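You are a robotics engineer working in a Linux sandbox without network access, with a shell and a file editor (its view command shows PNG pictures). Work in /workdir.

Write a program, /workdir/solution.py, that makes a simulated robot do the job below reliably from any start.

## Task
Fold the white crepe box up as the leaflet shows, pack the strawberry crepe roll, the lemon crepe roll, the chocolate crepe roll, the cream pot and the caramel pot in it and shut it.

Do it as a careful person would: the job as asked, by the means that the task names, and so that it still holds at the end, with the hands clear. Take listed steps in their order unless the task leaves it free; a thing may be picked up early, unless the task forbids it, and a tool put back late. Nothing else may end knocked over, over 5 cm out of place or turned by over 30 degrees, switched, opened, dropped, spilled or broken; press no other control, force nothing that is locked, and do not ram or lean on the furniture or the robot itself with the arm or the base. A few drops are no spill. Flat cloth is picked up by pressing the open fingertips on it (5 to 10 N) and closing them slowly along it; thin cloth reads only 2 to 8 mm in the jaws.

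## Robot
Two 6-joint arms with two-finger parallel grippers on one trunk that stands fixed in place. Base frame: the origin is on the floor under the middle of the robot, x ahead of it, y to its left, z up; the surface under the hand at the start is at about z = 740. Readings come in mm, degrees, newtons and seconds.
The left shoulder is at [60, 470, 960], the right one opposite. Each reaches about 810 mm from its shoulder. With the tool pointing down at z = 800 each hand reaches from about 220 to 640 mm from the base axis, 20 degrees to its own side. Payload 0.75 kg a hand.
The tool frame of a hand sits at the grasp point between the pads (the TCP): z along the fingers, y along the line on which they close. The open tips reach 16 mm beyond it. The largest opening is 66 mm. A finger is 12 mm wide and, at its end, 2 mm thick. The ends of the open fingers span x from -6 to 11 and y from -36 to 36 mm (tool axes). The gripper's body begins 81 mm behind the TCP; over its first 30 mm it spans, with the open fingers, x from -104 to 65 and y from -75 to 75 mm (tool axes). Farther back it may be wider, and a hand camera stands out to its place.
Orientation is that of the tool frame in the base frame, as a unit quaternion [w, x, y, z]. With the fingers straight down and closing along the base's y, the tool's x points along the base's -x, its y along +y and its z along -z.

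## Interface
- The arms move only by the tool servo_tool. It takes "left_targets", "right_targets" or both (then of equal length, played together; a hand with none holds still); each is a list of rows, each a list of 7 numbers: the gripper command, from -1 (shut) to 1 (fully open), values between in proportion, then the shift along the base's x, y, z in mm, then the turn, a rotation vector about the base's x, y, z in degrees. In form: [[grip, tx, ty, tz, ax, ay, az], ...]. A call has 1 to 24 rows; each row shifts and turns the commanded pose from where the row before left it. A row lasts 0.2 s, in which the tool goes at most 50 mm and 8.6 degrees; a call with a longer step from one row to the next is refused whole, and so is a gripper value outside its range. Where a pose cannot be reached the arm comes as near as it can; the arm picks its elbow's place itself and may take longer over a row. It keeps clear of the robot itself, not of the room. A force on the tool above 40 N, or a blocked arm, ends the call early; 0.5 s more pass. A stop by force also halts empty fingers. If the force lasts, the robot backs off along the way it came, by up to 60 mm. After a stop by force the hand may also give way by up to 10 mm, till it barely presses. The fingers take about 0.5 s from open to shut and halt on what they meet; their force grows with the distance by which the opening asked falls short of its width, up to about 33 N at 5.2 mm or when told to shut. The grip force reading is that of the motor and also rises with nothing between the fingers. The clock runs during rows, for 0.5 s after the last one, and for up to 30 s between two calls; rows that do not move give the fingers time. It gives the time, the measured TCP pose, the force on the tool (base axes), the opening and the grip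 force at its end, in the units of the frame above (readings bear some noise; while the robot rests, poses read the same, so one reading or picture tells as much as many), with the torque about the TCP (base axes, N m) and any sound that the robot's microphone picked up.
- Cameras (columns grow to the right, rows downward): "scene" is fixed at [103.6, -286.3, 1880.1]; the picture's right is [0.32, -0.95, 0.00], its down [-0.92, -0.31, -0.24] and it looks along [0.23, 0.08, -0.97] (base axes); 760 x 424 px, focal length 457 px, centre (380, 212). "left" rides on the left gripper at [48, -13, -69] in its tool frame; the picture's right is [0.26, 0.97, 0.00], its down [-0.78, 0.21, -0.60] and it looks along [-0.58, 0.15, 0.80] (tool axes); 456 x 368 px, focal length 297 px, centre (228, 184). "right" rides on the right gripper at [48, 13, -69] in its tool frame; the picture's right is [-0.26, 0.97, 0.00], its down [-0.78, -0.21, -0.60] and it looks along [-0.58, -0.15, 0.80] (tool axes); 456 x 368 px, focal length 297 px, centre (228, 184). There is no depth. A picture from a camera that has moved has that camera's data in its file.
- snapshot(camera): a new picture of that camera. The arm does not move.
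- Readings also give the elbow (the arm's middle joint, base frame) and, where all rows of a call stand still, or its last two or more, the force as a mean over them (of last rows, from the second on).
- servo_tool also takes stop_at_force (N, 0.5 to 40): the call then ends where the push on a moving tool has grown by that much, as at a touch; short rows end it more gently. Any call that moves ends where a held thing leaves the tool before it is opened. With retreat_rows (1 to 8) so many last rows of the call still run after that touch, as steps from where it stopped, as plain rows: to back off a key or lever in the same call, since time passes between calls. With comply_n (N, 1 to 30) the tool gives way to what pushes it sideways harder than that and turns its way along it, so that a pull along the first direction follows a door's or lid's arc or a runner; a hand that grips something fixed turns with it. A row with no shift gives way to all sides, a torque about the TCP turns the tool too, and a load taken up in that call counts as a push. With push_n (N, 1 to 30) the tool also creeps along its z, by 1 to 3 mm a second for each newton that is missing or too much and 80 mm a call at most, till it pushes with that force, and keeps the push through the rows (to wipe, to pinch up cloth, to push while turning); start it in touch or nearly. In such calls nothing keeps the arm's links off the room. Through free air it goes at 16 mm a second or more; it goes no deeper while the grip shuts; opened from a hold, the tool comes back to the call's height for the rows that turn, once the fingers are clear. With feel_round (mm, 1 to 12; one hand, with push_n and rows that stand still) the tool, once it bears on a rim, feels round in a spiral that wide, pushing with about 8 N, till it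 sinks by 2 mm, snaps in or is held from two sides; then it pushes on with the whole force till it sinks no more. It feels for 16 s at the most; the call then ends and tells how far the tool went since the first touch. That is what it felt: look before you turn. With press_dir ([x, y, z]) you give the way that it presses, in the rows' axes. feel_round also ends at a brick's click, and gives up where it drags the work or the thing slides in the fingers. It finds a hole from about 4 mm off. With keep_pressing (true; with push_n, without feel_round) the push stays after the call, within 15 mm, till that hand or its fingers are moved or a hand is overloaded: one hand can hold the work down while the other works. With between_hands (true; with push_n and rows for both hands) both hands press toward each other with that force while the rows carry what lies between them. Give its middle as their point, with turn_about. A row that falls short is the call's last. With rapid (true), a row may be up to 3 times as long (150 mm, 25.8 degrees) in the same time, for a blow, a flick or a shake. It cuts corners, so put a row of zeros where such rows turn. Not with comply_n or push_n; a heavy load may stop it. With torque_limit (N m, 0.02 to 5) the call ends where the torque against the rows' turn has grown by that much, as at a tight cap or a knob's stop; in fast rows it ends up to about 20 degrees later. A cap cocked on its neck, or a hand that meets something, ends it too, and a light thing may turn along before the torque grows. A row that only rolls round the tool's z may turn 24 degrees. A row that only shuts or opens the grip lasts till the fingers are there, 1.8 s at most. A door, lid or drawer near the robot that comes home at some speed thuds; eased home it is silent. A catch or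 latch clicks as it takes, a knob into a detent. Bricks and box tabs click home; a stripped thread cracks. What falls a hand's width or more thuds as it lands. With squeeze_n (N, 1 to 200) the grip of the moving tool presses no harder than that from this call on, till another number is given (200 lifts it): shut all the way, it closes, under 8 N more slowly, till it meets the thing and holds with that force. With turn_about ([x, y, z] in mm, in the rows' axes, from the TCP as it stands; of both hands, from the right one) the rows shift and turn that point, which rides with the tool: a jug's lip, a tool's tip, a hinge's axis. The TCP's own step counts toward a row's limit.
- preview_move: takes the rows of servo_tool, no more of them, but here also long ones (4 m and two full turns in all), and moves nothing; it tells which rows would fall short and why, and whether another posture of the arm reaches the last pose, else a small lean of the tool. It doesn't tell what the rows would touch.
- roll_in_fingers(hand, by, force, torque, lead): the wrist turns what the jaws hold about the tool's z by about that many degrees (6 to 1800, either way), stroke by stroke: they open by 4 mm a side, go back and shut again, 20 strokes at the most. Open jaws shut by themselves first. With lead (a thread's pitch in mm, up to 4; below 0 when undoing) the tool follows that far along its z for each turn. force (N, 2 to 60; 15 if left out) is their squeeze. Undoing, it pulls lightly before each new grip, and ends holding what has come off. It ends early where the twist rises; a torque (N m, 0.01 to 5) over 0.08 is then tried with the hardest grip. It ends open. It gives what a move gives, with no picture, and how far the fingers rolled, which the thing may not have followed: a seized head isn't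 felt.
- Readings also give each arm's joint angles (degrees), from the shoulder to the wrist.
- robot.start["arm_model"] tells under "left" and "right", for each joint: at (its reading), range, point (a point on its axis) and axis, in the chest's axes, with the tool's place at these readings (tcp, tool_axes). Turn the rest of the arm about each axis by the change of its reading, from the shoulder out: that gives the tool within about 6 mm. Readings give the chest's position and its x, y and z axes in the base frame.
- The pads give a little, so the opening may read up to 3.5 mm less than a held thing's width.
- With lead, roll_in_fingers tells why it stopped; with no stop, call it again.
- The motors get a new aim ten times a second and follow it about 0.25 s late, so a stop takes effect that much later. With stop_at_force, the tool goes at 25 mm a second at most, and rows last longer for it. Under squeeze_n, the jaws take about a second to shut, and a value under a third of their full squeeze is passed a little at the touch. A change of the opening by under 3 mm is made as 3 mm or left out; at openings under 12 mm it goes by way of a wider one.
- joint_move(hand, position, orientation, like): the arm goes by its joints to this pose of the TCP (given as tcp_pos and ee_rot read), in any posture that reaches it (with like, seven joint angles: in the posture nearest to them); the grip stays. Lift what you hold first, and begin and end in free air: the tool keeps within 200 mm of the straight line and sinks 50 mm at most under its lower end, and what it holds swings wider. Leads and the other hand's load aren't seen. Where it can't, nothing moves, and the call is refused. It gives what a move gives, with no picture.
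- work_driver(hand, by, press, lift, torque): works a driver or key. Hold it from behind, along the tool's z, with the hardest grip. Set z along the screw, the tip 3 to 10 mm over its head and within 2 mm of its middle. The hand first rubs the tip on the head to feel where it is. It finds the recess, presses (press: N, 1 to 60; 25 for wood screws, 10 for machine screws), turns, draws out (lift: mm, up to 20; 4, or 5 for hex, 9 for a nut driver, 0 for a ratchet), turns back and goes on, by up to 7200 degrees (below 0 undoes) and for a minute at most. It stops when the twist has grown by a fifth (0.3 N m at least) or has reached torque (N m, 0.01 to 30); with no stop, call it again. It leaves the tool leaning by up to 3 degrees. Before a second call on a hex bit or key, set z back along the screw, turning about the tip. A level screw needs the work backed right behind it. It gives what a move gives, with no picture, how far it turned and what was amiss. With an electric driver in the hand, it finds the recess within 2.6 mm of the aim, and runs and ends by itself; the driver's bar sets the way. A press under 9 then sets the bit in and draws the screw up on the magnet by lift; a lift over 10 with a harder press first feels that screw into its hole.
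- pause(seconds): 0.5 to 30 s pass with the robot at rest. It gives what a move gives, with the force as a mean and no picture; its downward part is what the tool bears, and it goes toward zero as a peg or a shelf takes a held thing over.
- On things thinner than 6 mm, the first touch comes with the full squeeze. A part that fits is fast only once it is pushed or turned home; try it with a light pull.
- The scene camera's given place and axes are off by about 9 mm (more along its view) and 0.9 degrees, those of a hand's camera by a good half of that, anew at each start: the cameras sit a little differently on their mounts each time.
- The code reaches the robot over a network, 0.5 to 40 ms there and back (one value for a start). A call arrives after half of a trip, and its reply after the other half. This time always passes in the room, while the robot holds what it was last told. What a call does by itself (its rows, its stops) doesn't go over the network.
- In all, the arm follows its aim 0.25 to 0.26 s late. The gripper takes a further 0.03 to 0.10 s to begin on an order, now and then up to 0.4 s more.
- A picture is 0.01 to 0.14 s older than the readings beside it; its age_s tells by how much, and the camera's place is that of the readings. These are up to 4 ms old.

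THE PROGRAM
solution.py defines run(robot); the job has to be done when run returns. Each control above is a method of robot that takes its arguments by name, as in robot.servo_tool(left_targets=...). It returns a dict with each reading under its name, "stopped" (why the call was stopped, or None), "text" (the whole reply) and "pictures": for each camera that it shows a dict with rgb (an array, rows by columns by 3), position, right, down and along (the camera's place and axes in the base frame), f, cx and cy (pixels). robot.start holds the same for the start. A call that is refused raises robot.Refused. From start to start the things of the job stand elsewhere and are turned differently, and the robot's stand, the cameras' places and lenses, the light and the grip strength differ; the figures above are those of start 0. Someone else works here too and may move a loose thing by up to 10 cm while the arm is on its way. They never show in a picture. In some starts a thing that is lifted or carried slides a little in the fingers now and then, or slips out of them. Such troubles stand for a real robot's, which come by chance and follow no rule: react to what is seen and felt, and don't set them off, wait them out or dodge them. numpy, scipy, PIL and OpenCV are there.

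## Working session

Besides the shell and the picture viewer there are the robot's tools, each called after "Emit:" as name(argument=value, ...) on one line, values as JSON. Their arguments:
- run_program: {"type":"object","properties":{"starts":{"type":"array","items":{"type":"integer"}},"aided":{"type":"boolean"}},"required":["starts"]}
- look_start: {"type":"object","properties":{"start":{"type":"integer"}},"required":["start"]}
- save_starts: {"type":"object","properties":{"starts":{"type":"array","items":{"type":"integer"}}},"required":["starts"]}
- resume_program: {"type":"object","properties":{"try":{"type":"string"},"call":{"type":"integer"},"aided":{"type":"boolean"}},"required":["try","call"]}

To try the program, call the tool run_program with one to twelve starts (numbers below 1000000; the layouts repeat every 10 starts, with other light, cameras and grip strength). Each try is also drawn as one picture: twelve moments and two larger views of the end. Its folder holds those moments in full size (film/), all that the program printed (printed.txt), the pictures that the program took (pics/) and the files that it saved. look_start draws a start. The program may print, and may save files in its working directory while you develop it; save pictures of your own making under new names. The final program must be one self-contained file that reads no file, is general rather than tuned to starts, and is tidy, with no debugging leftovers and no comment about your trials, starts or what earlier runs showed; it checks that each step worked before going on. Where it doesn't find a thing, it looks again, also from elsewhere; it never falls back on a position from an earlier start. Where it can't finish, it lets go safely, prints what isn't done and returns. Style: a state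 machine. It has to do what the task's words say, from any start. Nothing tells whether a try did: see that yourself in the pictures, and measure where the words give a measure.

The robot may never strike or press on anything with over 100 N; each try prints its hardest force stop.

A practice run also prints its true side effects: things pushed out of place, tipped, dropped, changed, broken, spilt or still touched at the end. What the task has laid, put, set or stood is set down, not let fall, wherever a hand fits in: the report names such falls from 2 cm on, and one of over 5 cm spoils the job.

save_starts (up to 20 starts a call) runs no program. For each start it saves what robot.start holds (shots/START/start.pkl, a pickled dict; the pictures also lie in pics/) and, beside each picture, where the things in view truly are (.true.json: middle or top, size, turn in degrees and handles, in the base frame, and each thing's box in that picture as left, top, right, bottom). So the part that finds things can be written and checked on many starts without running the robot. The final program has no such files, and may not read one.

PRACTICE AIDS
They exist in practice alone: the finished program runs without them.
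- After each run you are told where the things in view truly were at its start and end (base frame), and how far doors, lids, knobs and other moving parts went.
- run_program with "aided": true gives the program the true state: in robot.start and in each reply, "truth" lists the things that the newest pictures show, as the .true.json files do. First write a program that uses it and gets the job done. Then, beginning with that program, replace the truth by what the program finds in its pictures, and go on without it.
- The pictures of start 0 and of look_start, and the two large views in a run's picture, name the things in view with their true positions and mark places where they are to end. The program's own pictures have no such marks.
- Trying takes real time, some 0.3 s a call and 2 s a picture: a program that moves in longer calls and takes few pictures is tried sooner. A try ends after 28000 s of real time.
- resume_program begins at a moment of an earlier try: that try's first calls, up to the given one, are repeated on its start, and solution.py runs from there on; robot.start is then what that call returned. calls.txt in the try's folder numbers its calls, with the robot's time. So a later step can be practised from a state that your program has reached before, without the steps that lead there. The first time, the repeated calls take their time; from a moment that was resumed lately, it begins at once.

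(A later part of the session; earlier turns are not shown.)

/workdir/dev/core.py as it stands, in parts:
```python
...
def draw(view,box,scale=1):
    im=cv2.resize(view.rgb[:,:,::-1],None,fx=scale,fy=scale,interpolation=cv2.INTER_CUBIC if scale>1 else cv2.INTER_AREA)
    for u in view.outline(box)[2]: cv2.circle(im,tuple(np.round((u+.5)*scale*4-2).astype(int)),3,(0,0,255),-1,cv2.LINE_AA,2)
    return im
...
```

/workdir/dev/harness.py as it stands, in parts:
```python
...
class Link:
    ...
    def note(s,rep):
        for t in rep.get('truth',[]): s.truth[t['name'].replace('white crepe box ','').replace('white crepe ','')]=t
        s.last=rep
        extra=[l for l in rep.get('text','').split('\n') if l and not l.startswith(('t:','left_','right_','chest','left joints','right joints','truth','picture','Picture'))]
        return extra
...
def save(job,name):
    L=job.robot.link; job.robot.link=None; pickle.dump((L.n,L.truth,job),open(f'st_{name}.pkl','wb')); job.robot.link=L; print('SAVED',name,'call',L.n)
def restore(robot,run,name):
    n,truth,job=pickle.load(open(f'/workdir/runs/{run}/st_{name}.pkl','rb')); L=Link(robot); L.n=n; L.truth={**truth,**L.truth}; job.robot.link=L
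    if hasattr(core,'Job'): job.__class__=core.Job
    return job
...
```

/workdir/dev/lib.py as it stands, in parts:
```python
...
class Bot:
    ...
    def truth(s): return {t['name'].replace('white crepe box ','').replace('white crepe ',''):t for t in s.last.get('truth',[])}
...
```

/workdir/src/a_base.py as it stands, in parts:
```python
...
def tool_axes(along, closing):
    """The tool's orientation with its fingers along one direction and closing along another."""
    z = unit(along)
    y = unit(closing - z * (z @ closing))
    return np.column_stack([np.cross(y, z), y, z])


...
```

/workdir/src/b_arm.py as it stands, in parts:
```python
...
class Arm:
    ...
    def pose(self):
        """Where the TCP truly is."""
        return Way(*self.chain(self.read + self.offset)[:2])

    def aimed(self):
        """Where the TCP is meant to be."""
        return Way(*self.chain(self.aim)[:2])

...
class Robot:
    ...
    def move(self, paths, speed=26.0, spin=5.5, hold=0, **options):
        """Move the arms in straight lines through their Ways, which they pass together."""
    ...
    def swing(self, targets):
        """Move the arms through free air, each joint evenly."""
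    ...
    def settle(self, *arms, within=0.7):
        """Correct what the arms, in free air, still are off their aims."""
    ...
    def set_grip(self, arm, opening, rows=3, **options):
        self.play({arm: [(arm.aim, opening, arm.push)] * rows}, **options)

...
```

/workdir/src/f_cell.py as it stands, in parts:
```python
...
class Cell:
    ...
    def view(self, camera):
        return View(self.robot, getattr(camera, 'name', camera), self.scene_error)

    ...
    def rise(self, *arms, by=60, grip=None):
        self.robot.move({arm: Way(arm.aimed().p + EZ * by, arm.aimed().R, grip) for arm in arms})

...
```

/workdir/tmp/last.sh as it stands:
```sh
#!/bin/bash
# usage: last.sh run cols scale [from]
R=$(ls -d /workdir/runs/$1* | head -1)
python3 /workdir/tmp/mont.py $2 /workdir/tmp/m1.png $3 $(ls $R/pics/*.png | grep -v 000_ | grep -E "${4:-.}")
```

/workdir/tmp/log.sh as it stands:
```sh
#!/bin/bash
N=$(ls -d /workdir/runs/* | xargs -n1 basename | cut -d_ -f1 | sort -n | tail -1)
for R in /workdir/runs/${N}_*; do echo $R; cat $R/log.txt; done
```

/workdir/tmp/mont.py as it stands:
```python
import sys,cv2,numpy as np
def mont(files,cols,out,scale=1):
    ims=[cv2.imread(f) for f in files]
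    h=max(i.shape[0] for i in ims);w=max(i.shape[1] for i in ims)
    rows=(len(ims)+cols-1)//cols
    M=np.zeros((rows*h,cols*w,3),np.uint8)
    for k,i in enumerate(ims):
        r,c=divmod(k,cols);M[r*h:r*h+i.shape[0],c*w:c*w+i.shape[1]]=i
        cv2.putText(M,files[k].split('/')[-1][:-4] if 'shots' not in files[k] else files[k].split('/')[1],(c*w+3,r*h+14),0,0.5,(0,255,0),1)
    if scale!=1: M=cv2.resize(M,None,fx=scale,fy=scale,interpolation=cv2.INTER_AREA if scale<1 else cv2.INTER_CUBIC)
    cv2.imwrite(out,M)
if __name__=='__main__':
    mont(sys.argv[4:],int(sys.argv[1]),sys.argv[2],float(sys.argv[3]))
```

Emit:
resume_program(try="068_start3", call=262, aided=true)

```text
start 3: the program ran to its end; ended at 500 s after 8 calls; force stops 0; side effects: takeaway front is still touched; takeaway inner is still touched; picture: runs/070_start3/film.png
truly, at the start (base frame, mm): white crepe box middle [446.0, 94.0, 741.0], turned -174.0 degrees; strawberry crepe roll middle [510.0, 460.0, 750.0], turned 2.0 degrees; white crepe box inside top [446.0, 93.0, 743.0], turned -174.0 degrees; lemon crepe roll middle [376.0, 347.0, 750.0], turned 18.0 degrees; chocolate crepe roll middle [641.0, -338.0, 750.0], turned 161.0 degrees; cream pot middle [482.0, -394.0, 750.0], turned 10.0 degrees; caramel pot middle [545.0, -498.0, 750.0], turned -169.0 degrees; white crepe box right side middle [319.0, 81.0, 741.0], turned to 0.0 degrees (shut 90.0, open 0.0); white crepe box right back ear middle [332.0, -51.0, 741.0], turned to 0.0 degrees (shut 90.0, open 0.0); white crepe box right lid wing middle [356.0, -181.0, 741.0], turned to 0.0 degrees (shut 90.0, open 0.0); white crepe box right front ear middle [305.0, 213.0, 741.0], turned to -0.0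 degrees (shut 90.0, open 0.0); white crepe box back wall middle [460.0, -38.0, 741.0], turned to -0.0 degrees (shut 90.0, open 0.0); white crepe box front wall middle [433.0, 227.0, 741.0], turned to -0.0 degrees (shut 90.0, open 0.0); white crepe box lid middle [473.0, -166.0, 741.0], turned to 0.0 degrees (shut 90.0, open 0.0); white crepe box wall top middle [430.0, 257.0, 741.0], turned to -0.0 degrees (shut 90.0, open 0.0); white crepe box inner wall middle [427.0, 286.0, 741.0], turned to 0.0 degrees (shut 90.0, open 0.0)
truly, at the end (base frame, mm): white crepe box middle [389.0, 19.0, 741.0], turned 180.0 degrees; strawberry crepe roll middle [510.0, 460.0, 750.0], turned 2.0 degrees; lemon crepe roll middle [366.0, 381.0, 750.0], turned 0.0 degrees; chocolate crepe roll middle [641.0, -338.0, 750.0], turned 161.0 degrees; cream pot middle [488.0, -395.0, 750.0], turned 8.0 degrees; caramel pot middle [545.0, -498.0, 750.0], turned -169.0 degrees; white crepe box left front ear middle [463.0, 123.0, 769.0], turned to 89.4 degrees (shut 90.0, open 0.0); white crepe box inner wall middle [389.0, 110.0, 776.0], turned to 99.1 degrees (shut 90.0, open 0.0); white crepe box front wall middle [389.0, 127.0, 768.0], turned to 88.2 degrees (shut 90.0, open 0.0); white crepe box wall top middle [389.0, 125.0, 797.0], turned to 54.4 degrees (shut 90.0, open 0.0); white crepe box left side middle [492.0, 19.0, 768.0], turned to 87.7 degrees (shut 90.0, open 0.0); white crepe box left back ear middle [463.0, -87.0, 769.0], turned to 83.0 degrees (shut 90.0, open 0.0); white crepe box right back ear middle [316.0, -86.0, 769.0], turned to 85.6 degrees (shut 90.0, open 0.0); white crepe box back wall middle [389.0, -114.0, 741.0], turned to 0.0 degrees (shut 90.0, open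 0.0); white crepe box lid middle [389.0, -242.0, 741.0], turned to -0.0 degrees (shut 90.0, open 0.0); white crepe box left lid wing middle [507.0, -246.0, 742.0], turned to 0.4 degrees (shut 90.0, open 0.0)
truly, parts that move: white crepe box right side turns from 90 (shut) to 0 (open) degrees: 0 at the start, 0 to 88.3 on the way, 87.7 at the end; white crepe box right back ear turns from 90 (shut) to 0 (open) degrees: 0 at the start, 0 to 85.9 on the way, 85.6 at the end; white crepe box right lid wing turns from 90 (shut) to 0 (open) degrees: 0 at the start, 0 to 0 on the way, 0 at the end; white crepe box right front ear turns from 90 (shut) to 0 (open) degrees: -0 at the start, -0 to 95.9 on the way, 89.4 at the end; white crepe box back wall turns from 90 (shut) to 0 (open) degrees: -0 at the start, -0 to 0.1 on the way, 0 at the end; white crepe box front wall turns from 90 (shut) to 0 (open) degrees: -0 at the start, -0 to 91.1 on the way, 88.2 at the end; white crepe box lid turns from 90 (shut) to 0 (open) degrees: 0 at the start, 0 to 0 on the way, -0 at the end; white crepe box wall top turns from 90 (shut) to 0 (open) degrees: -0 at the start, -0 to 70.8 on the way, 54.4 at the end
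```

```bash
cd /workdir; tmp/log.sh
```

```text
/workdir/runs/070_start3
[263] loose r at [327.1 116.2 800. ] err [0.8 0.7 3. ] F [-2.7 -5.8 35. ] ex [ -3.9  -8.4 -28.5] op 0.0 front=89.5 rim=70.2 inner=104.9 sN=88.3 feN=89.6 feF=89.6
[263]  l at [427.  110.3 758.1] err [-6.   1.5 -0.2] F [ 5.8 -6.7 -0.7] ex [ 19.2 -17.8 -23.5] op 14.7
[264] shut r at [327.  116.4 800. ] err [0.8 0.9 3. ] F [-3.  -5.6 33.5] ex [ -4.7 -10.2 -26.6] op 0.0 front=89.5 rim=70.2 inner=104.9 sN=88.3 feN=89.6 feF=89.6
[264]  l at [427.  110.3 758.1] err [-6.   1.5 -0.2] F [ 2.  -1.5  0.2] ex [ 19.2 -17.8 -23.5] op 12.8
[]
[265] loose r at [327.  116.5 800. ] err [0.8 1.  3. ] F [-3.1 -4.7 34. ] ex [ -4.7 -10.  -26.7] op 0.0 front=89.5 rim=70.6 inner=104.5 sN=88.3 feN=89.6 feF=89.6
[265]  l at [427.1 110.8 758.1] err [-5.9  2.  -0.2] F [ 1.6 -0.8 -0.8] ex [ 18.9 -17.6 -22.7] op 15.7
[266] shut r at [327.  116.6 800. ] err [0.8 1.1 3. ] F [-2.8 -4.5 33.5] ex [ -4.6  -9.9 -26.7] op 0.0 front=89.5 rim=70.4 inner=104.6 sN=88.3 feN=89.6 feF=89.6
[266]  l at [427.  111.1 757.8] err [-5.9  2.3 -0.5] F [-2.8  3.7  0.4] ex [ 20.3 -19.  -24.6] op 12.8
[]
[267] loose r at [327.1 116.6 799.9] err [0.9 1.1 2.9] F [-3.3 -5.2 34. ] ex [ -4.8 -10.2 -26.4] op 0.0 front=89.5 rim=70.7 inner=104.3 sN=88.3 feN=89.6 feF=89.6
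[267]  l at [427.2 111.  757.3] err [-5.8  2.2 -1. ] F [ 5.3 -5.  -0.2] ex [ 17.9 -16.7 -21.1] op 15.7
[268] shut r at [326.8 116.9 800. ] err [0.6 1.4 3. ] F [-2.5 -4.3 34. ] ex [ -4.3  -9.4 -27. ] op 0.0 front=89.5 rim=70.4 inner=104.4 sN=88.3 feN=89.6 feF=89.6
[268]  l at [427.  111.3 757.4] err [-5.9  2.4 -0.9] F [-2.9  3.4 -0.4] ex [ 18.7 -17.5 -22.1] op 12.8
[]
[269] open r at [326.9 116.9 799.9] err [0.7 1.4 2.9] F [-2.7 -4.  33.5] ex [ -4.5  -9.7 -26.7] op 0.0 front=89.5 rim=70.8 inner=104.0 sN=88.3 feN=89.6 feF=89.6
[270] off r at [325.8 114.3 839.6] err [-0.4 -1.2 -7.4] F [ 0.1  0.5 -5.6] ex [-0.6 -1.3  4.3] op 0.0 front=88.2 rim=54.4 inner=99.1 sN=87.7 feN=89.4 feF=89.4
```

```bash
cd /workdir; cat > solution.py <<'E'
import sys; sys.path.insert(0,'/workdir/dev')
from harness import *
@experiment
def run(robot):
    j=restore(robot,'068_start3','seated'); r=j.robot; L,R=r.arms
    for sq in (12,12,200):
        r.set_grip(L,15,4); j.note(R,FRONT,'loose'); j.note(L,[],'')
        r.set_grip(L,0,6,squeeze_n=sq); j.note(R,FRONT,'shut'); j.note(L,[],'')
        print(r.heard)
    r.set_grip(L,40,4,squeeze_n=200); j.note(R,FRONT,'open'); save(j,'open')
    j.rise(R,by=50); j.note(R,FRONT,'off'); print(r.heard)
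E
```

```text
(no output)
```

Emit:
resume_program(try="068_start3", call=262, aided=true)

```text
start 3: the program ran to its end; ended at 497 s after 6 calls; force stops 1, the hardest at 42 N; side effects: takeaway front is still touched; takeaway inner is still touched; picture: runs/071_start3/film.png
truly, at the start (base frame, mm): white crepe box middle [446.0, 94.0, 741.0], turned -174.0 degrees; strawberry crepe roll middle [510.0, 460.0, 750.0], turned 2.0 degrees; white crepe box inside top [446.0, 93.0, 743.0], turned -174.0 degrees; lemon crepe roll middle [376.0, 347.0, 750.0], turned 18.0 degrees; chocolate crepe roll middle [641.0, -338.0, 750.0], turned 161.0 degrees; cream pot middle [482.0, -394.0, 750.0], turned 10.0 degrees; caramel pot middle [545.0, -498.0, 750.0], turned -169.0 degrees; white crepe box right side middle [319.0, 81.0, 741.0], turned to 0.0 degrees (shut 90.0, open 0.0); white crepe box right back ear middle [332.0, -51.0, 741.0], turned to 0.0 degrees (shut 90.0, open 0.0); white crepe box right lid wing middle [356.0, -181.0, 741.0], turned to 0.0 degrees (shut 90.0, open 0.0); white crepe box right front ear middle [305.0, 213.0, 741.0], turned to -0.0 degrees (shut 90.0, open 0.0); white crepe box back wall middle [460.0, -38.0, 741.0], turned to -0.0 degrees (shut 90.0, open 0.0); white crepe box front wall middle [433.0, 227.0, 741.0], turned to -0.0 degrees (shut 90.0, open 0.0); white crepe box lid middle [473.0, -166.0, 741.0], turned to 0.0 degrees (shut 90.0, open 0.0); white crepe box wall top middle [430.0, 257.0, 741.0], turned to -0.0 degrees (shut 90.0, open 0.0); white crepe box inner wall middle [427.0, 286.0, 741.0], turned to 0.0 degrees (shut 90.0, open 0.0)
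truly, at the end (base frame, mm): white crepe box middle [389.0, 11.0, 742.0], turned 179.0 degrees; strawberry crepe roll middle [510.0, 460.0, 750.0], turned 2.0 degrees; white crepe box inside top [389.0, 10.0, 743.0], turned 179.0 degrees; lemon crepe roll middle [366.0, 381.0, 750.0], turned 0.0 degrees; chocolate crepe roll middle [641.0, -338.0, 750.0], turned 161.0 degrees; cream pot middle [488.0, -395.0, 750.0], turned 8.0 degrees; caramel pot middle [545.0, -498.0, 750.0], turned -169.0 degrees; white crepe box inner wall middle [391.0, 112.0, 771.0], turned to 111.5 degrees (shut 90.0, open 0.0); white crepe box front wall middle [391.0, 118.0, 768.0], turned to 90.3 degrees (shut 90.0, open 0.0); white crepe box wall top middle [391.0, 114.0, 796.0], turned to 68.6 degrees (shut 90.0, open 0.0); white crepe box right front ear middle [318.0, 116.0, 769.0], turned to 89.8 degrees (shut 90.0, open 0.0); white crepe box right side middle [287.0, 13.0, 768.0], turned to 88.3 degrees (shut 90.0, open 0.0); white crepe box left side middle [491.0, 10.0, 768.0], turned to 88.3 degrees (shut 90.0, open 0.0); white crepe box right back ear middle [315.0, -93.0, 769.0], turned to 85.8 degrees (shut 90.0, open 0.0); white crepe box left back ear middle [461.0, -96.0, 769.0], turned to 83.1 degrees (shut 90.0, open 0.0); white crepe box back wall middle [387.0, -122.0, 742.0], turned to -0.2 degrees (shut 90.0, open 0.0)
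truly, parts that move: white crepe box right side turns from 90 (shut) to 0 (open) degrees: 0 at the start, 0 to 88.3 on the way, 88.3 at the end; white crepe box right back ear turns from 90 (shut) to 0 (open) degrees: 0 at the start, 0 to 85.8 on the way, 85.8 at the end; white crepe box right lid wing turns from 90 (shut) to 0 (open) degrees: 0 at the start, 0 to 0 on the way, 0 at the end; white crepe box right front ear turns from 90 (shut) to 0 (open) degrees: -0 at the start, -0 to 89.9 on the way, 89.8 at the end; white crepe box back wall turns from 90 (shut) to 0 (open) degrees: -0 at the start, -1.8 to -0 on the way, -0.2 at the end; white crepe box front wall turns from 90 (shut) to 0 (open) degrees: -0 at the start, -0 to 90.3 on the way, 90.3 at the end; white crepe box lid turns from 90 (shut) to 0 (open) degrees: 0 at the start, 0 to 0 on the way, 0 at the end; white crepe box wall top turns from 90 (shut) to 0 (open) degrees: -0 at the start, -0 to 70.5 on the way, 68.6 at the end
ABORTED
```

```bash
cd /workdir; tmp/log.sh
```

```text
/workdir/runs/071_start3
[263] loose r at [327.1 116.2 800. ] err [0.8 0.7 3. ] F [-2.7 -5.8 35. ] ex [ -3.9  -8.4 -28.5] op 0.0 front=89.5 rim=70.2 inner=104.9 sN=88.3 feN=89.6 feF=89.9
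[263]  l at [427.  110.3 758.1] err [-6.   1.5 -0.2] F [ 5.8 -6.7 -0.7] ex [ 19.2 -17.8 -23.5] op 14.7
[264] shut r at [327.  116.4 800. ] err [0.8 0.9 3. ] F [-3.  -5.7 33.6] ex [ -4.7 -10.2 -26.6] op 0.0 front=89.6 rim=70.2 inner=105.1 sN=88.3 feN=89.6 feF=89.9
[264]  l at [427.  110.3 758.1] err [-6.   1.5 -0.2] F [ 1.9 -1.3  0.2] ex [ 19.2 -17.8 -23.5] op 12.2
[]
[265] loose r at [327.  116.5 800. ] err [0.8 1.  3. ] F [-3.1 -4.7 34. ] ex [ -4.7 -10.  -26.7] op 0.0 front=89.5 rim=70.5 inner=104.7 sN=88.3 feN=89.6 feF=89.9
[265]  l at [427.1 110.8 758.1] err [-5.9  2.  -0.2] F [ 1.6 -0.8 -0.8] ex [ 18.9 -17.6 -22.7] op 15.0
[266] shut r at [327.2 116.5 799.9] err [1.  1.  2.9] F [-2.9 -4.8 33.7] ex [ -4.9 -10.4 -26.3] op 0.0 front=89.6 rim=70.2 inner=105.0 sN=88.3 feN=89.6 feF=89.9
[266]  l at [426.7 111.3 757.7] err [-6.2  2.5 -0.6] F [ 5.7 -5.1  2.5] ex [ 19.9 -18.5 -23.5] op 12.2
[]
[267] loose r at [327.2 116.6 799.9] err [1.  1.1 2.9] F [-2.6 -4.7 33.8] ex [ -4.8 -10.3 -26.3] op 0.0 front=89.5 rim=70.5 inner=104.6 sN=88.3 feN=89.6 feF=89.9
[267]  l at [427.1 111.5 757.2] err [-5.8  2.7 -1.1] F [ 4.3 -3.9 -0.7] ex [ 17.2 -16.2 -19.9] op 15.0
!! 268 ['stops so far: 1, the hardest at 42 N', 'stopped in row 1 (right hand): the force on the tool passed its limit at 42 N (the readings are from after the stop); the commanded pose is now the measured one']
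Traceback (most recent call last):
  File "/workdir/dev/harness.py", line 51, in run
    try: f(robot)
         ~^^^^^^^
  File "solution.py", line 8, in run
    r.set_grip(L,0,6,squeeze_n=sq); j.note(R,FRONT,'shut'); j.note(L,[],'')
    ~~~~~~~~~~^^^^^^^^^^^^^^^^^^^^
  File "/workdir/src/b_arm.py", line 269, in set_grip
    self.play({arm: [(arm.aim, opening, arm.push)] * rows}, **options)
    ~~~~~~~~~^^^^^^^^^^^^^^^^^^^^^^^^^^^^^^^^^^^^^^^^^^^^^^^^^^^^^^^^^
  File "/workdir/src/b_arm.py", line 205, in play
    raise Trouble(f'the move was stopped: {why}')
core.Trouble: the move was stopped: stopped in row 1 (right hand): the force on the tool passed its limit at 42 N (the readings are from after the stop); the commanded pose is now the measured one
```

```bash
cd /workdir; cat > solution.py <<'E'
import sys; sys.path.insert(0,'/workdir/dev')
from harness import *
@experiment
def run(robot):
    j=restore(robot,'068_start3','seated'); r=j.robot; L,R=r.arms
    for sq in (6,4,2,1):
        r.set_grip(L,0,6,squeeze_n=sq); j.note(R,FRONT,'shut %d'%sq); j.note(L,[],''); print(r.link.last['left_grasp_force'],r.heard)
    W=R.aimed()
    for k in range(2):
        r.move({R:W._replace(push=-8*EZ)},hold=1); j.note(R,FRONT,'eased')
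        r.set_grip(L,0,6,squeeze_n=12); j.note(R,FRONT,'shut'); j.note(L,[],'')
        r.set_grip(L,0,4,squeeze_n=2); j.note(R,FRONT,'soft'); j.note(L,[],'')
        r.move({R:[W._replace(push=-f*EZ) for f in (15,22,28,32)]},hold=2); j.note(R,FRONT,'pressed'); j.note(L,[],''); print(r.heard)
    r.set_grip(L,40,4,squeeze_n=200); j.note(R,FRONT,'open'); save(j,'open')
    j.rise(R,by=50); j.note(R,FRONT,'off'); print(r.heard)
E
```

```text
(no output)
```

Emit:
resume_program(try="068_start3", call=262, aided=true)

```text
start 3: the program ran to its end; ended at 510 s after 14 calls; force stops 0; side effects: takeaway inner is still touched; picture: runs/072_start3/film.png
truly, at the start (base frame, mm): white crepe box middle [446.0, 94.0, 741.0], turned -174.0 degrees; strawberry crepe roll middle [510.0, 460.0, 750.0], turned 2.0 degrees; white crepe box inside top [446.0, 93.0, 743.0], turned -174.0 degrees; lemon crepe roll middle [376.0, 347.0, 750.0], turned 18.0 degrees; chocolate crepe roll middle [641.0, -338.0, 750.0], turned 161.0 degrees; cream pot middle [482.0, -394.0, 750.0], turned 10.0 degrees; caramel pot middle [545.0, -498.0, 750.0], turned -169.0 degrees; white crepe box right side middle [319.0, 81.0, 741.0], turned to 0.0 degrees (shut 90.0, open 0.0); white crepe box right back ear middle [332.0, -51.0, 741.0], turned to 0.0 degrees (shut 90.0, open 0.0); white crepe box right lid wing middle [356.0, -181.0, 741.0], turned to 0.0 degrees (shut 90.0, open 0.0); white crepe box right front ear middle [305.0, 213.0, 741.0], turned to -0.0 degrees (shut 90.0, open 0.0); white crepe box back wall middle [460.0, -38.0, 741.0], turned to -0.0 degrees (shut 90.0, open 0.0); white crepe box front wall middle [433.0, 227.0, 741.0], turned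 to -0.0 degrees (shut 90.0, open 0.0); white crepe box lid middle [473.0, -166.0, 741.0], turned to 0.0 degrees (shut 90.0, open 0.0); white crepe box wall top middle [430.0, 257.0, 741.0], turned to -0.0 degrees (shut 90.0, open 0.0); white crepe box inner wall middle [427.0, 286.0, 741.0], turned to 0.0 degrees (shut 90.0, open 0.0)
truly, at the end (base frame, mm): white crepe box middle [388.0, 16.0, 741.0], turned 179.0 degrees; strawberry crepe roll middle [510.0, 460.0, 750.0], turned 2.0 degrees; lemon crepe roll middle [366.0, 381.0, 750.0], turned 0.0 degrees; chocolate crepe roll middle [641.0, -338.0, 750.0], turned 161.0 degrees; cream pot middle [488.0, -395.0, 750.0], turned 8.0 degrees; caramel pot middle [545.0, -498.0, 750.0], turned -169.0 degrees; white crepe box inner wall middle [389.0, 106.0, 776.0], turned to 98.9 degrees (shut 90.0, open 0.0); white crepe box front wall middle [389.0, 123.0, 768.0], turned to 88.0 degrees (shut 90.0, open 0.0); white crepe box wall top middle [389.0, 122.0, 797.0], turned to 53.3 degrees (shut 90.0, open 0.0); white crepe box left side middle [490.0, 15.0, 768.0], turned to 87.9 degrees (shut 90.0, open 0.0); white crepe box left back ear middle [460.0, -92.0, 769.0], turned to 83.0 degrees (shut 90.0, open 0.0); white crepe box right back ear middle [313.0, -89.0, 769.0], turned to 85.6 degrees (shut 90.0, open 0.0); white crepe box back wall middle [386.0, -117.0, 741.0], turned to 0.0 degrees (shut 90.0, open 0.0); white crepe box lid middle [385.0, -245.0, 741.0], turned to -0.0 degrees (shut 90.0, open 0.0); white crepe box left lid wing middle [503.0, -250.0, 742.0], turned to 0.4 degrees (shut 90.0, open 0.0); white crepe box right lid wing middle [266.0, -247.0, 742.0], turned to 0.1 degrees (shut 90.0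, open 0.0)
truly, parts that move: white crepe box right side turns from 90 (shut) to 0 (open) degrees: 0 at the start, 0 to 88.4 on the way, 87.9 at the end; white crepe box right back ear turns from 90 (shut) to 0 (open) degrees: 0 at the start, 0 to 85.8 on the way, 85.6 at the end; white crepe box right lid wing turns from 90 (shut) to 0 (open) degrees: 0 at the start, 0 to 0.1 on the way, 0.1 at the end; white crepe box right front ear turns from 90 (shut) to 0 (open) degrees: -0 at the start, -0 to 89.9 on the way, 89.4 at the end; white crepe box back wall turns from 90 (shut) to 0 (open) degrees: -0 at the start, -1.8 to -0 on the way, 0 at the end; white crepe box front wall turns from 90 (shut) to 0 (open) degrees: -0 at the start, -0 to 90.3 on the way, 88 at the end; white crepe box lid turns from 90 (shut) to 0 (open) degrees: 0 at the start, 0 to 0 on the way, -0 at the end; white crepe box wall top turns from 90 (shut) to 0 (open) degrees: -0 at the start, -0 to 70.1 on the way, 53.3 at the end
```

```bash
cd /workdir; tmp/log.sh
```

```text
/workdir/runs/072_start3
[263] shut 6 r at [327.1 116.5 800.4] err [0.8 1.  3.4] F [-3.5 -6.  34.5] ex [ -3.2  -6.8 -29. ] op 0.0 front=90.3 rim=63.6 inner=116.1 sN=88.1 feN=89.8 feF=89.9
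[263]  l at [427.2 111.1 758.7] err [-5.8  2.3  0.4] F [ 1.5 -2.4  1. ] ex [ 22.4 -21.3 -28. ] op 8.6
12.4 []
[264] shut 4 r at [327.  116.5 800.3] err [0.8 1.  3.3] F [-3.1 -5.2 33.9] ex [ -4.3  -9.2 -27. ] op 0.0 front=90.2 rim=64.7 inner=115.1 sN=88.1 feN=89.8 feF=89.9
[264]  l at [427.2 111.2 758.7] err [-5.8  2.4  0.4] F [ 1.4 -0.9 -0.4] ex [ 22.3 -21.2 -27.8] op 8.6
12.9 []
[265] shut 2 r at [327.  116.6 800.2] err [0.8 1.1 3.2] F [-2.8 -5.5 33.6] ex [ -4.3  -9.3 -26.9] op 0.0 front=90.2 rim=66.0 inner=113.8 sN=88.2 feN=89.7 feF=89.9
[265]  l at [427.3 111.4 758.6] err [-5.7  2.6  0.3] F [ 1.2 -2.2 -0.1] ex [ 22.1 -21.1 -27.4] op 8.6
12.9 []
[266] shut 1 r at [327.1 116.6 800.1] err [0.9 1.1 3.1] F [-4.4 -5.3 34.7] ex [ -4.5  -9.6 -26.7] op 0.0 front=90.1 rim=67.3 inner=112.7 sN=88.2 feN=89.7 feF=89.9
[266]  l at [427.3 111.4 758.5] err [-5.7  2.6  0.2] F [ 2.1 -1.7  0.4] ex [ 22.  -20.9 -27.2] op 8.6
12.8 []
[267] eased r at [326.8 116.6 800.2] err [0.6 1.1 3.2] F [-3.  -7.1 15.5] ex [-1.4 -3.  -9. ] op 0.0 front=90.1 rim=67.8 inner=112.2 sN=88.2 feN=89.7 feF=89.9
[268] shut r at [326.8 116.6 800.3] err [0.5 1.1 3.3] F [-2.2 -6.6 15.9] ex [-1.8 -3.9 -8.8] op 0.0 front=90.1 rim=67.8 inner=112.2 sN=88.2 feN=89.7 feF=89.9
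[268]  l at [427.3 111.4 758.6] err [-5.7  2.6  0.3] F [ 0.8 -1.5  0.1] ex [ 22.1 -21.1 -27.4] op 8.6
[269] soft r at [326.9 116.6 800.3] err [0.6 1.1 3.3] F [-3.1 -6.3 15.8] ex [-1.9 -4.  -8.7] op 0.0 front=90.1 rim=67.8 inner=112.2 sN=88.2 feN=89.7 feF=89.9
[269]  l at [427.3 111.5 758.6] err [-5.7  2.7  0.3] F [ 1.8 -1.   0.7] ex [ 22.  -21.  -27.2] op 8.6
[270] pressed r at [327.2 116.4 800. ] err [1.  0.9 3. ] F [-4.  -6.4 31.7] ex [ -2.1  -4.3 -27.9] op 0.0 front=90.0 rim=68.6 inner=111.4 sN=88.3 feN=89.6 feF=89.9
[270]  l at [427.4 111.6 758.5] err [-5.6  2.8  0.2] F [ 2.  -1.8  0. ] ex [ 21.8 -20.9 -27.1] op 8.6
[]
[271] eased r at [327.  116.6 800.1] err [0.7 1.1 3.1] F [-2.7 -5.4 16.7] ex [ -0.1  -0.2 -11.7] op 0.0 front=90.0 rim=69.1 inner=110.9 sN=88.3 feN=89.6 feF=89.9
[272] shut r at [327.  116.7 800.1] err [0.8 1.2 3.1] F [-1.5 -2.3 17.5] ex [ -1.7  -3.7 -11.6] op 0.0 front=90.0 rim=69.1 inner=110.9 sN=88.3 feN=89.6 feF=89.9
[272]  l at [427.5 111.8 758.5] err [-5.5  3.   0.2] F [ 1.  -0.9  0. ] ex [ 21.7 -20.9 -26.9] op 8.6
[273] soft r at [327.  116.7 800.1] err [0.8 1.2 3.1] F [-1.3 -3.5 16.9] ex [ -1.7  -3.7 -11.6] op 0.0 front=90.0 rim=69.1 inner=110.9 sN=88.3 feN=89.6 feF=89.9
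[273]  l at [427.5 111.8 758.5] err [-5.5  3.   0.2] F [ 1.2 -0.4  0.9] ex [ 21.7 -20.9 -26.9] op 8.6
[274] pressed r at [327.5 116.8 799.8] err [1.3 1.3 2.8] F [-4.  -6.5 32.4] ex [ -1.7  -3.6 -29. ] op 0.0 front=90.0 rim=70.1 inner=110.0 sN=88.3 feN=89.6 feF=89.9
[274]  l at [427.5 112.  758.6] err [-5.4  3.2  0.3] F [ 0.8  0.5 -0.3] ex [ 22.7 -21.9 -28.2] op 8.6
[]
[275] open r at [327.5 116.9 799.8] err [1.2 1.4 2.8] F [-3.5 -5.6 32.4] ex [ -3.3  -7.1 -28.4] op 0.0 front=89.8 rim=69.9 inner=108.5 sN=88.4 feN=89.6 feF=89.9
SAVED open call 275
[276] off r at [326.6 114.8 840.9] err [ 0.4 -0.6 -6.1] F [-0.2  0.4 -5.9] ex [ 2.6  5.7 -0.1] op 0.0 front=88.0 rim=53.3 inner=98.9 sN=87.9 feN=89.4 feF=89.9
[]
```

```bash
cd /workdir; cat > solution.py <<'E'
import sys; sys.path.insert(0,'/workdir/dev')
from harness import *
@experiment
def run(robot):
    j=restore(robot,'072_start3','open'); r=j.robot; L,R=r.arms
    j.view(L); j.view(R); j.note(R,FRONT,'open')
    for k,v in r.link.truth.items():
        if k in('inner wall','wall top','front wall','box','left side','right front ear'): print(v)
E
```

```text
(no output)
```

Emit:
resume_program(try="072_start3", call=275, aided=true)

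```text
start 3: the program ran to its end; ended at 509 s after 2 calls; force stops 0; side effects: takeaway roll is still touched; picture: runs/073_start3/film.png
truly, at the start (base frame, mm): white crepe box middle [446.0, 94.0, 741.0], turned -174.0 degrees; strawberry crepe roll middle [510.0, 460.0, 750.0], turned 2.0 degrees; white crepe box inside top [446.0, 93.0, 743.0], turned -174.0 degrees; lemon crepe roll middle [376.0, 347.0, 750.0], turned 18.0 degrees; chocolate crepe roll middle [641.0, -338.0, 750.0], turned 161.0 degrees; cream pot middle [482.0, -394.0, 750.0], turned 10.0 degrees; caramel pot middle [545.0, -498.0, 750.0], turned -169.0 degrees; white crepe box right side middle [319.0, 81.0, 741.0], turned to 0.0 degrees (shut 90.0, open 0.0); white crepe box right back ear middle [332.0, -51.0, 741.0], turned to 0.0 degrees (shut 90.0, open 0.0); white crepe box right lid wing middle [356.0, -181.0, 741.0], turned to 0.0 degrees (shut 90.0, open 0.0); white crepe box right front ear middle [305.0, 213.0, 741.0], turned to -0.0 degrees (shut 90.0, open 0.0); white crepe box back wall middle [460.0, -38.0, 741.0], turned to -0.0 degrees (shut 90.0, open 0.0); white crepe box front wall middle [433.0, 227.0, 741.0], turned to -0.0 degrees (shut 90.0, open 0.0); white crepe box lid middle [473.0, -166.0, 741.0], turned to 0.0 degrees (shut 90.0, open 0.0); white crepe box wall top middle [430.0, 257.0, 741.0], turned to -0.0 degrees (shut 90.0, open 0.0); white crepe box inner wall middle [427.0, 286.0, 741.0], turned to 0.0 degrees (shut 90.0, open 0.0)
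truly, at the end (base frame, mm): white crepe box middle [388.0, 11.0, 743.0], turned 179.0 degrees; strawberry crepe roll middle [510.0, 460.0, 750.0], turned 2.0 degrees; white crepe box inside top [388.0, 9.0, 744.0], turned 179.0 degrees; lemon crepe roll middle [366.0, 381.0, 750.0], turned 0.0 degrees; chocolate crepe roll middle [641.0, -338.0, 750.0], turned 161.0 degrees; cream pot middle [488.0, -395.0, 750.0], turned 8.0 degrees; caramel pot middle [545.0, -498.0, 750.0], turned -169.0 degrees; white crepe box inner wall middle [391.0, 111.0, 771.0], turned to 108.5 degrees (shut 90.0, open 0.0); white crepe box front wall middle [391.0, 118.0, 768.0], turned to 89.8 degrees (shut 90.0, open 0.0); white crepe box wall top middle [391.0, 115.0, 796.0], turned to 69.9 degrees (shut 90.0, open 0.0); white crepe box right front ear middle [318.0, 116.0, 769.0], turned to 89.6 degrees (shut 90.0, open 0.0); white crepe box right side middle [286.0, 14.0, 769.0], turned to 88.4 degrees (shut 90.0, open 0.0); white crepe box left side middle [491.0, 9.0, 769.0], turned to 88.4 degrees (shut 90.0, open 0.0); white crepe box right back ear middle [313.0, -92.0, 771.0], turned to 85.8 degrees (shut 90.0, open 0.0); white crepe box left back ear middle [459.0, -97.0, 771.0], turned to 83.2 degrees (shut 90.0, open 0.0); white crepe box back wall middle [385.0, -122.0, 744.0], turned to -0.9 degrees (shut 90.0, open 0.0)
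truly, parts that move: white crepe box right side turns from 90 (shut) to 0 (open) degrees: 0 at the start, 0 to 88.4 on the way, 88.4 at the end; white crepe box right back ear turns from 90 (shut) to 0 (open) degrees: 0 at the start, 0 to 85.8 on the way, 85.8 at the end; white crepe box right lid wing turns from 90 (shut) to 0 (open) degrees: 0 at the start, 0 to 0 on the way, 0 at the end; white crepe box right front ear turns from 90 (shut) to 0 (open) degrees: -0 at the start, -0 to 89.9 on the way, 89.6 at the end; white crepe box back wall turns from 90 (shut) to 0 (open) degrees: -0 at the start, -1.8 to -0 on the way, -0.9 at the end; white crepe box front wall turns from 90 (shut) to 0 (open) degrees: -0 at the start, -0 to 90.3 on the way, 89.8 at the end; white crepe box lid turns from 90 (shut) to 0 (open) degrees: 0 at the start, 0 to 0 on the way, 0 at the end; white crepe box wall top turns from 90 (shut) to 0 (open) degrees: -0 at the start, -0 to 70.1 on the way, 69.9 at the end
```

```bash
cd /workdir; tmp/log.sh; ls runs/073_start3/pics; tmp/last.sh 073 2 2
```

```text
/workdir/runs/073_start3
[277] open r at [327.5 116.9 799.8] err [1.2 1.4 2.8] F [-3.5 -5.6 32.4] ex [ -3.3  -7.1 -28.4] op 0.0 front=89.8 rim=69.9 inner=108.5 sN=88.4 feN=89.6 feF=89.9
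{'name': 'white crepe box', 'centre': [388.0, 11.0, 743.0], 'size': [203.0, 213.0, 3.0], 'yaw': 179.0, 'tilt': 1, 'foot_top_z': [740.0, 745.0]}
{'name': 'white crepe box right front ear', 'centre': [318.0, 116.0, 769.0], 'handles': [[340.0, 116.0, 765.0]], 'moves': 'turns', 'axis': [0.03, -0.01, -1.0], 'pivot': [288.0, 117.0, 769.0], 'now': 89.6, 'shut_open': [90.0, 0.0]}
{'name': 'white crepe box front wall', 'centre': [391.0, 118.0, 768.0], 'moves': 'turns', 'axis': [1.0, -0.02, 0.0], 'pivot': [391.0, 118.0, 741.0], 'now': 89.8, 'shut_open': [90.0, 0.0]}
{'name': 'white crepe box wall top', 'centre': [391.0, 115.0, 796.0], 'moves': 'turns', 'axis': [1.0, -0.02, 0.0], 'pivot': [391.0, 118.0, 794.0], 'now': 69.9, 'shut_open': [90.0, 0.0]}
{'name': 'white crepe box inner wall', 'centre': [391.0, 111.0, 771.0], 'handles': [[391.0, 110.0, 753.0]], 'moves': 'turns', 'axis': [1.0, -0.02, 0.0], 'pivot': [391.0, 112.0, 797.0], 'now': 108.5, 'shut_open': [90.0, 0.0]}
{'name': 'white crepe box left side', 'centre': [491.0, 9.0, 769.0], 'moves': 'turns', 'axis': [-0.02, -1.0, 0.01], 'pivot': [490.0, 9.0, 743.0], 'now': 88.4, 'shut_open': [90.0, 0.0]}
326_left.json
326_left.png
327_right.json
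327_right.png
```

View /workdir/tmp/m1.png

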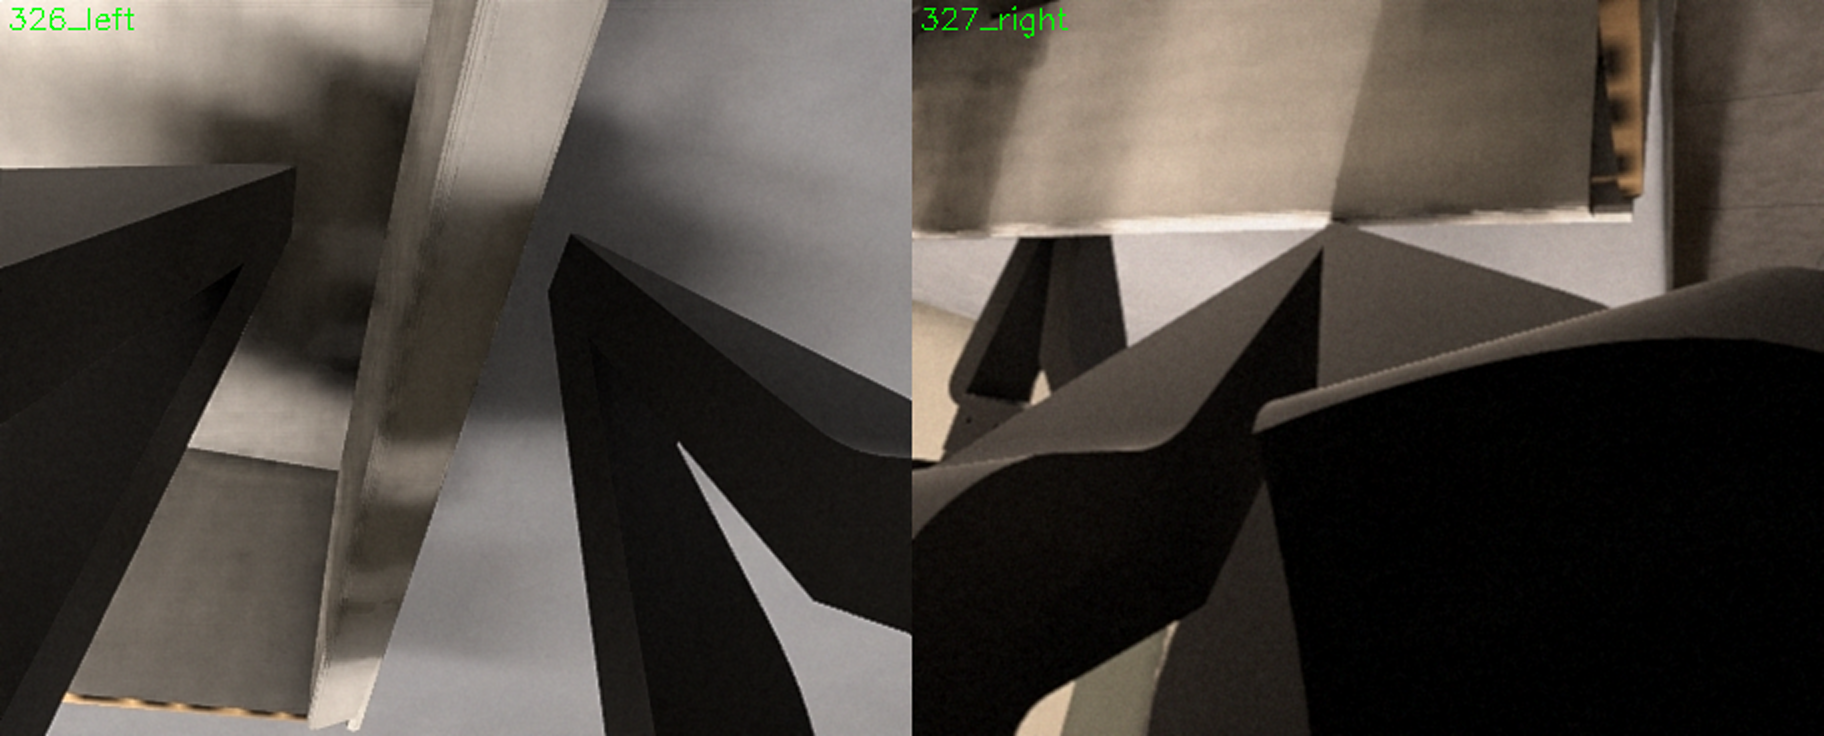

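```bash
cd /workdir; cat > solution.py <<'E'
import sys; sys.path.insert(0,'/workdir/dev')
from harness import *
@experiment
def run(robot):
    j=restore(robot,'072_start3','open'); r=j.robot; L,R=r.arms
    j.rise(L,by=75,grip=66)
    r.swing({L:Way(vec(452,70,840),tool_axes(-EZ+vec(-.2,0,0),-EX))})
    r.move({L:Way(vec(445,80,775),tool_axes(-EZ+vec(-.2,0,0),-EX))},hold=2)
    v=j.view(L); j.note(R,FRONT,'open')
    j.box.pose[[0,1,5]]=388,11,-1; j.box['rim']=70; j.box['inner']=108.5
    cv2.imwrite('v.png',draw(v,j.box,3))
    save(j,'peek')
E
```

```text
(no output)
```

Emit:
resume_program(try="072_start3", call=275, aided=true)

```text
start 3: the program ran to its end; ended at 515 s after 4 calls; force stops 0; side effects: takeaway roll is still touched; takeaway left side is still touched; picture: runs/074_start3/film.png
truly, at the start (base frame, mm): white crepe box middle [446.0, 94.0, 741.0], turned -174.0 degrees; strawberry crepe roll middle [510.0, 460.0, 750.0], turned 2.0 degrees; white crepe box inside top [446.0, 93.0, 743.0], turned -174.0 degrees; lemon crepe roll middle [376.0, 347.0, 750.0], turned 18.0 degrees; chocolate crepe roll middle [641.0, -338.0, 750.0], turned 161.0 degrees; cream pot middle [482.0, -394.0, 750.0], turned 10.0 degrees; caramel pot middle [545.0, -498.0, 750.0], turned -169.0 degrees; white crepe box right side middle [319.0, 81.0, 741.0], turned to 0.0 degrees (shut 90.0, open 0.0); white crepe box right back ear middle [332.0, -51.0, 741.0], turned to 0.0 degrees (shut 90.0, open 0.0); white crepe box right lid wing middle [356.0, -181.0, 741.0], turned to 0.0 degrees (shut 90.0, open 0.0); white crepe box right front ear middle [305.0, 213.0, 741.0], turned to -0.0 degrees (shut 90.0, open 0.0); white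 crepe box back wall middle [460.0, -38.0, 741.0], turned to -0.0 degrees (shut 90.0, open 0.0); white crepe box front wall middle [433.0, 227.0, 741.0], turned to -0.0 degrees (shut 90.0, open 0.0); white crepe box lid middle [473.0, -166.0, 741.0], turned to 0.0 degrees (shut 90.0, open 0.0); white crepe box wall top middle [430.0, 257.0, 741.0], turned to -0.0 degrees (shut 90.0, open 0.0); white crepe box inner wall middle [427.0, 286.0, 741.0], turned to 0.0 degrees (shut 90.0, open 0.0)
truly, at the end (base frame, mm): white crepe box middle [388.0, 11.0, 741.0], turned 179.0 degrees; strawberry crepe roll middle [510.0, 460.0, 750.0], turned 2.0 degrees; white crepe box inside top [388.0, 9.0, 743.0], turned 179.0 degrees; lemon crepe roll middle [366.0, 381.0, 750.0], turned 0.0 degrees; chocolate crepe roll middle [641.0, -338.0, 750.0], turned 161.0 degrees; cream pot middle [488.0, -395.0, 750.0], turned 8.0 degrees; caramel pot middle [545.0, -498.0, 750.0], turned -169.0 degrees; white crepe box right front ear middle [318.0, 116.0, 769.0], turned to 89.6 degrees (shut 90.0, open 0.0); white crepe box inner wall middle [391.0, 111.0, 771.0], turned to 108.2 degrees (shut 90.0, open 0.0); white crepe box wall top middle [391.0, 115.0, 796.0], turned to 70.0 degrees (shut 90.0, open 0.0); white crepe box front wall middle [391.0, 118.0, 768.0], turned to 89.7 degrees (shut 90.0, open 0.0); white crepe box left side middle [491.0, 9.0, 768.0], turned to 88.3 degrees (shut 90.0, open 0.0); white crepe box right side middle [286.0, 14.0, 768.0], turned to 88.3 degrees (shut 90.0, open 0.0); white crepe box left back ear middle [459.0, -97.0, 769.0], turned to 83.2 degrees (shut 90.0, open 0.0); white crepe box right back ear middle [313.0, -92.0, 769.0], turned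 to 85.8 degrees (shut 90.0, open 0.0); white crepe box back wall middle [385.0, -122.0, 741.0], turned to -0.0 degrees (shut 90.0, open 0.0)
truly, parts that move: white crepe box right side turns from 90 (shut) to 0 (open) degrees: 0 at the start, 0 to 88.4 on the way, 88.3 at the end; white crepe box right back ear turns from 90 (shut) to 0 (open) degrees: 0 at the start, 0 to 85.8 on the way, 85.8 at the end; white crepe box right lid wing turns from 90 (shut) to 0 (open) degrees: 0 at the start, 0 to 0 on the way, 0 at the end; white crepe box right front ear turns from 90 (shut) to 0 (open) degrees: -0 at the start, -0 to 89.6 on the way, 89.6 at the end; white crepe box back wall turns from 90 (shut) to 0 (open) degrees: -0 at the start, -0.9 to -0 on the way, -0 at the end; white crepe box front wall turns from 90 (shut) to 0 (open) degrees: -0 at the start, -0 to 89.8 on the way, 89.7 at the end; white crepe box lid turns from 90 (shut) to 0 (open) degrees: 0 at the start, 0 to 0 on the way, 0 at the end; white crepe box wall top turns from 90 (shut) to 0 (open) degrees: -0 at the start, -0 to 70 on the way, 70 at the end
```

```bash
cd /workdir; tmp/log.sh; tmp/last.sh 074 1 3
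```

```text
/workdir/runs/074_start3
[279] open r at [328.  116.6 799.7] err [1.7 1.1 2.7] F [-3.2 -4.3 33.6] ex [ -1.1  -2.1 -29.6] op 0.0 front=89.7 rim=70.0 inner=108.2 sN=88.3 feN=89.6 feF=89.9
SAVED peek call 279
```

View /workdir/tmp/m1.png

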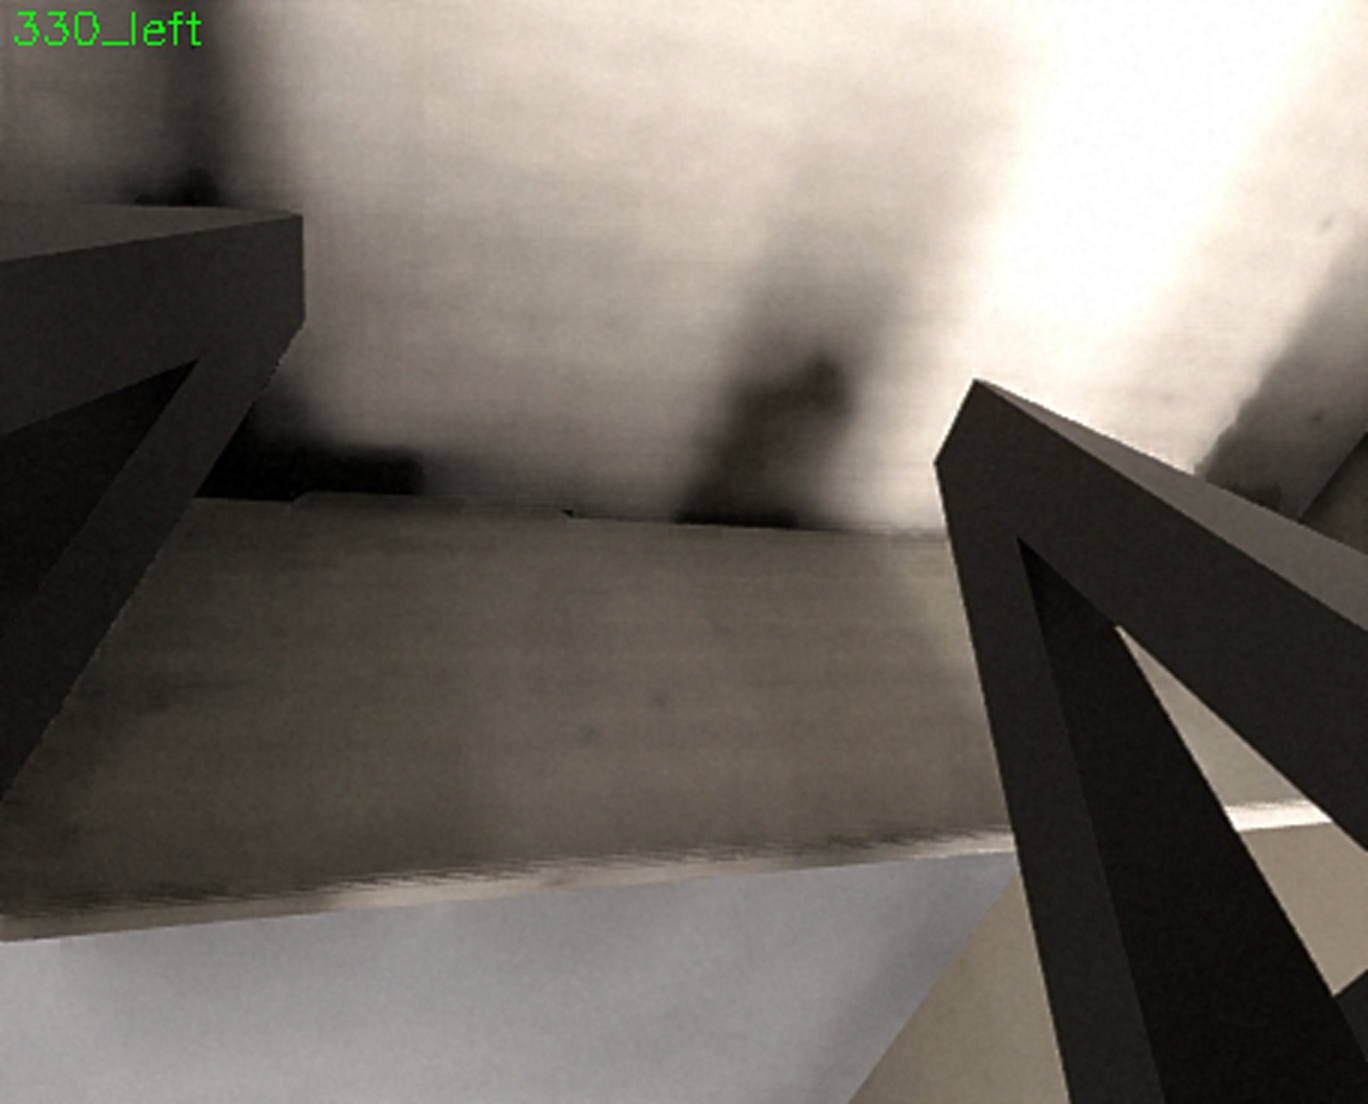

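```bash
cd /workdir; cat > solution.py <<'E'
import sys; sys.path.insert(0,'/workdir/dev')
from harness import *
@experiment
def run(robot):
    j=restore(robot,'074_start3','peek'); r=j.robot; L,R=r.arms; box=j.box
    j.rise(L,by=75,grip=14)
    axes=tool_axes(-EZ-.1*EY,-EX)
    at=lambda h,push=ZERO: way(box.at(62,106.5-6,57.5+h),axes,grip=14,push=push)
    r.move({L:[at(40),at(8)]}); r.settle(L)
    r.move({L:at(0,-8*EZ)},speed=2.5); j.note(L,FRONT,'landed')
    for f in (14,20,26,32):
        r.move({L:at(-1,-f*EZ)},hold=2); j.note(L,FRONT,'press %d'%f); j.note(R,[],''); print(r.heard)
    save(j,'both')
    j.rise(L,by=30); j.note(R,FRONT,'left off')
    j.rise(R,by=30); j.note(R,FRONT,'right off')
E
```

```text
(no output)
```

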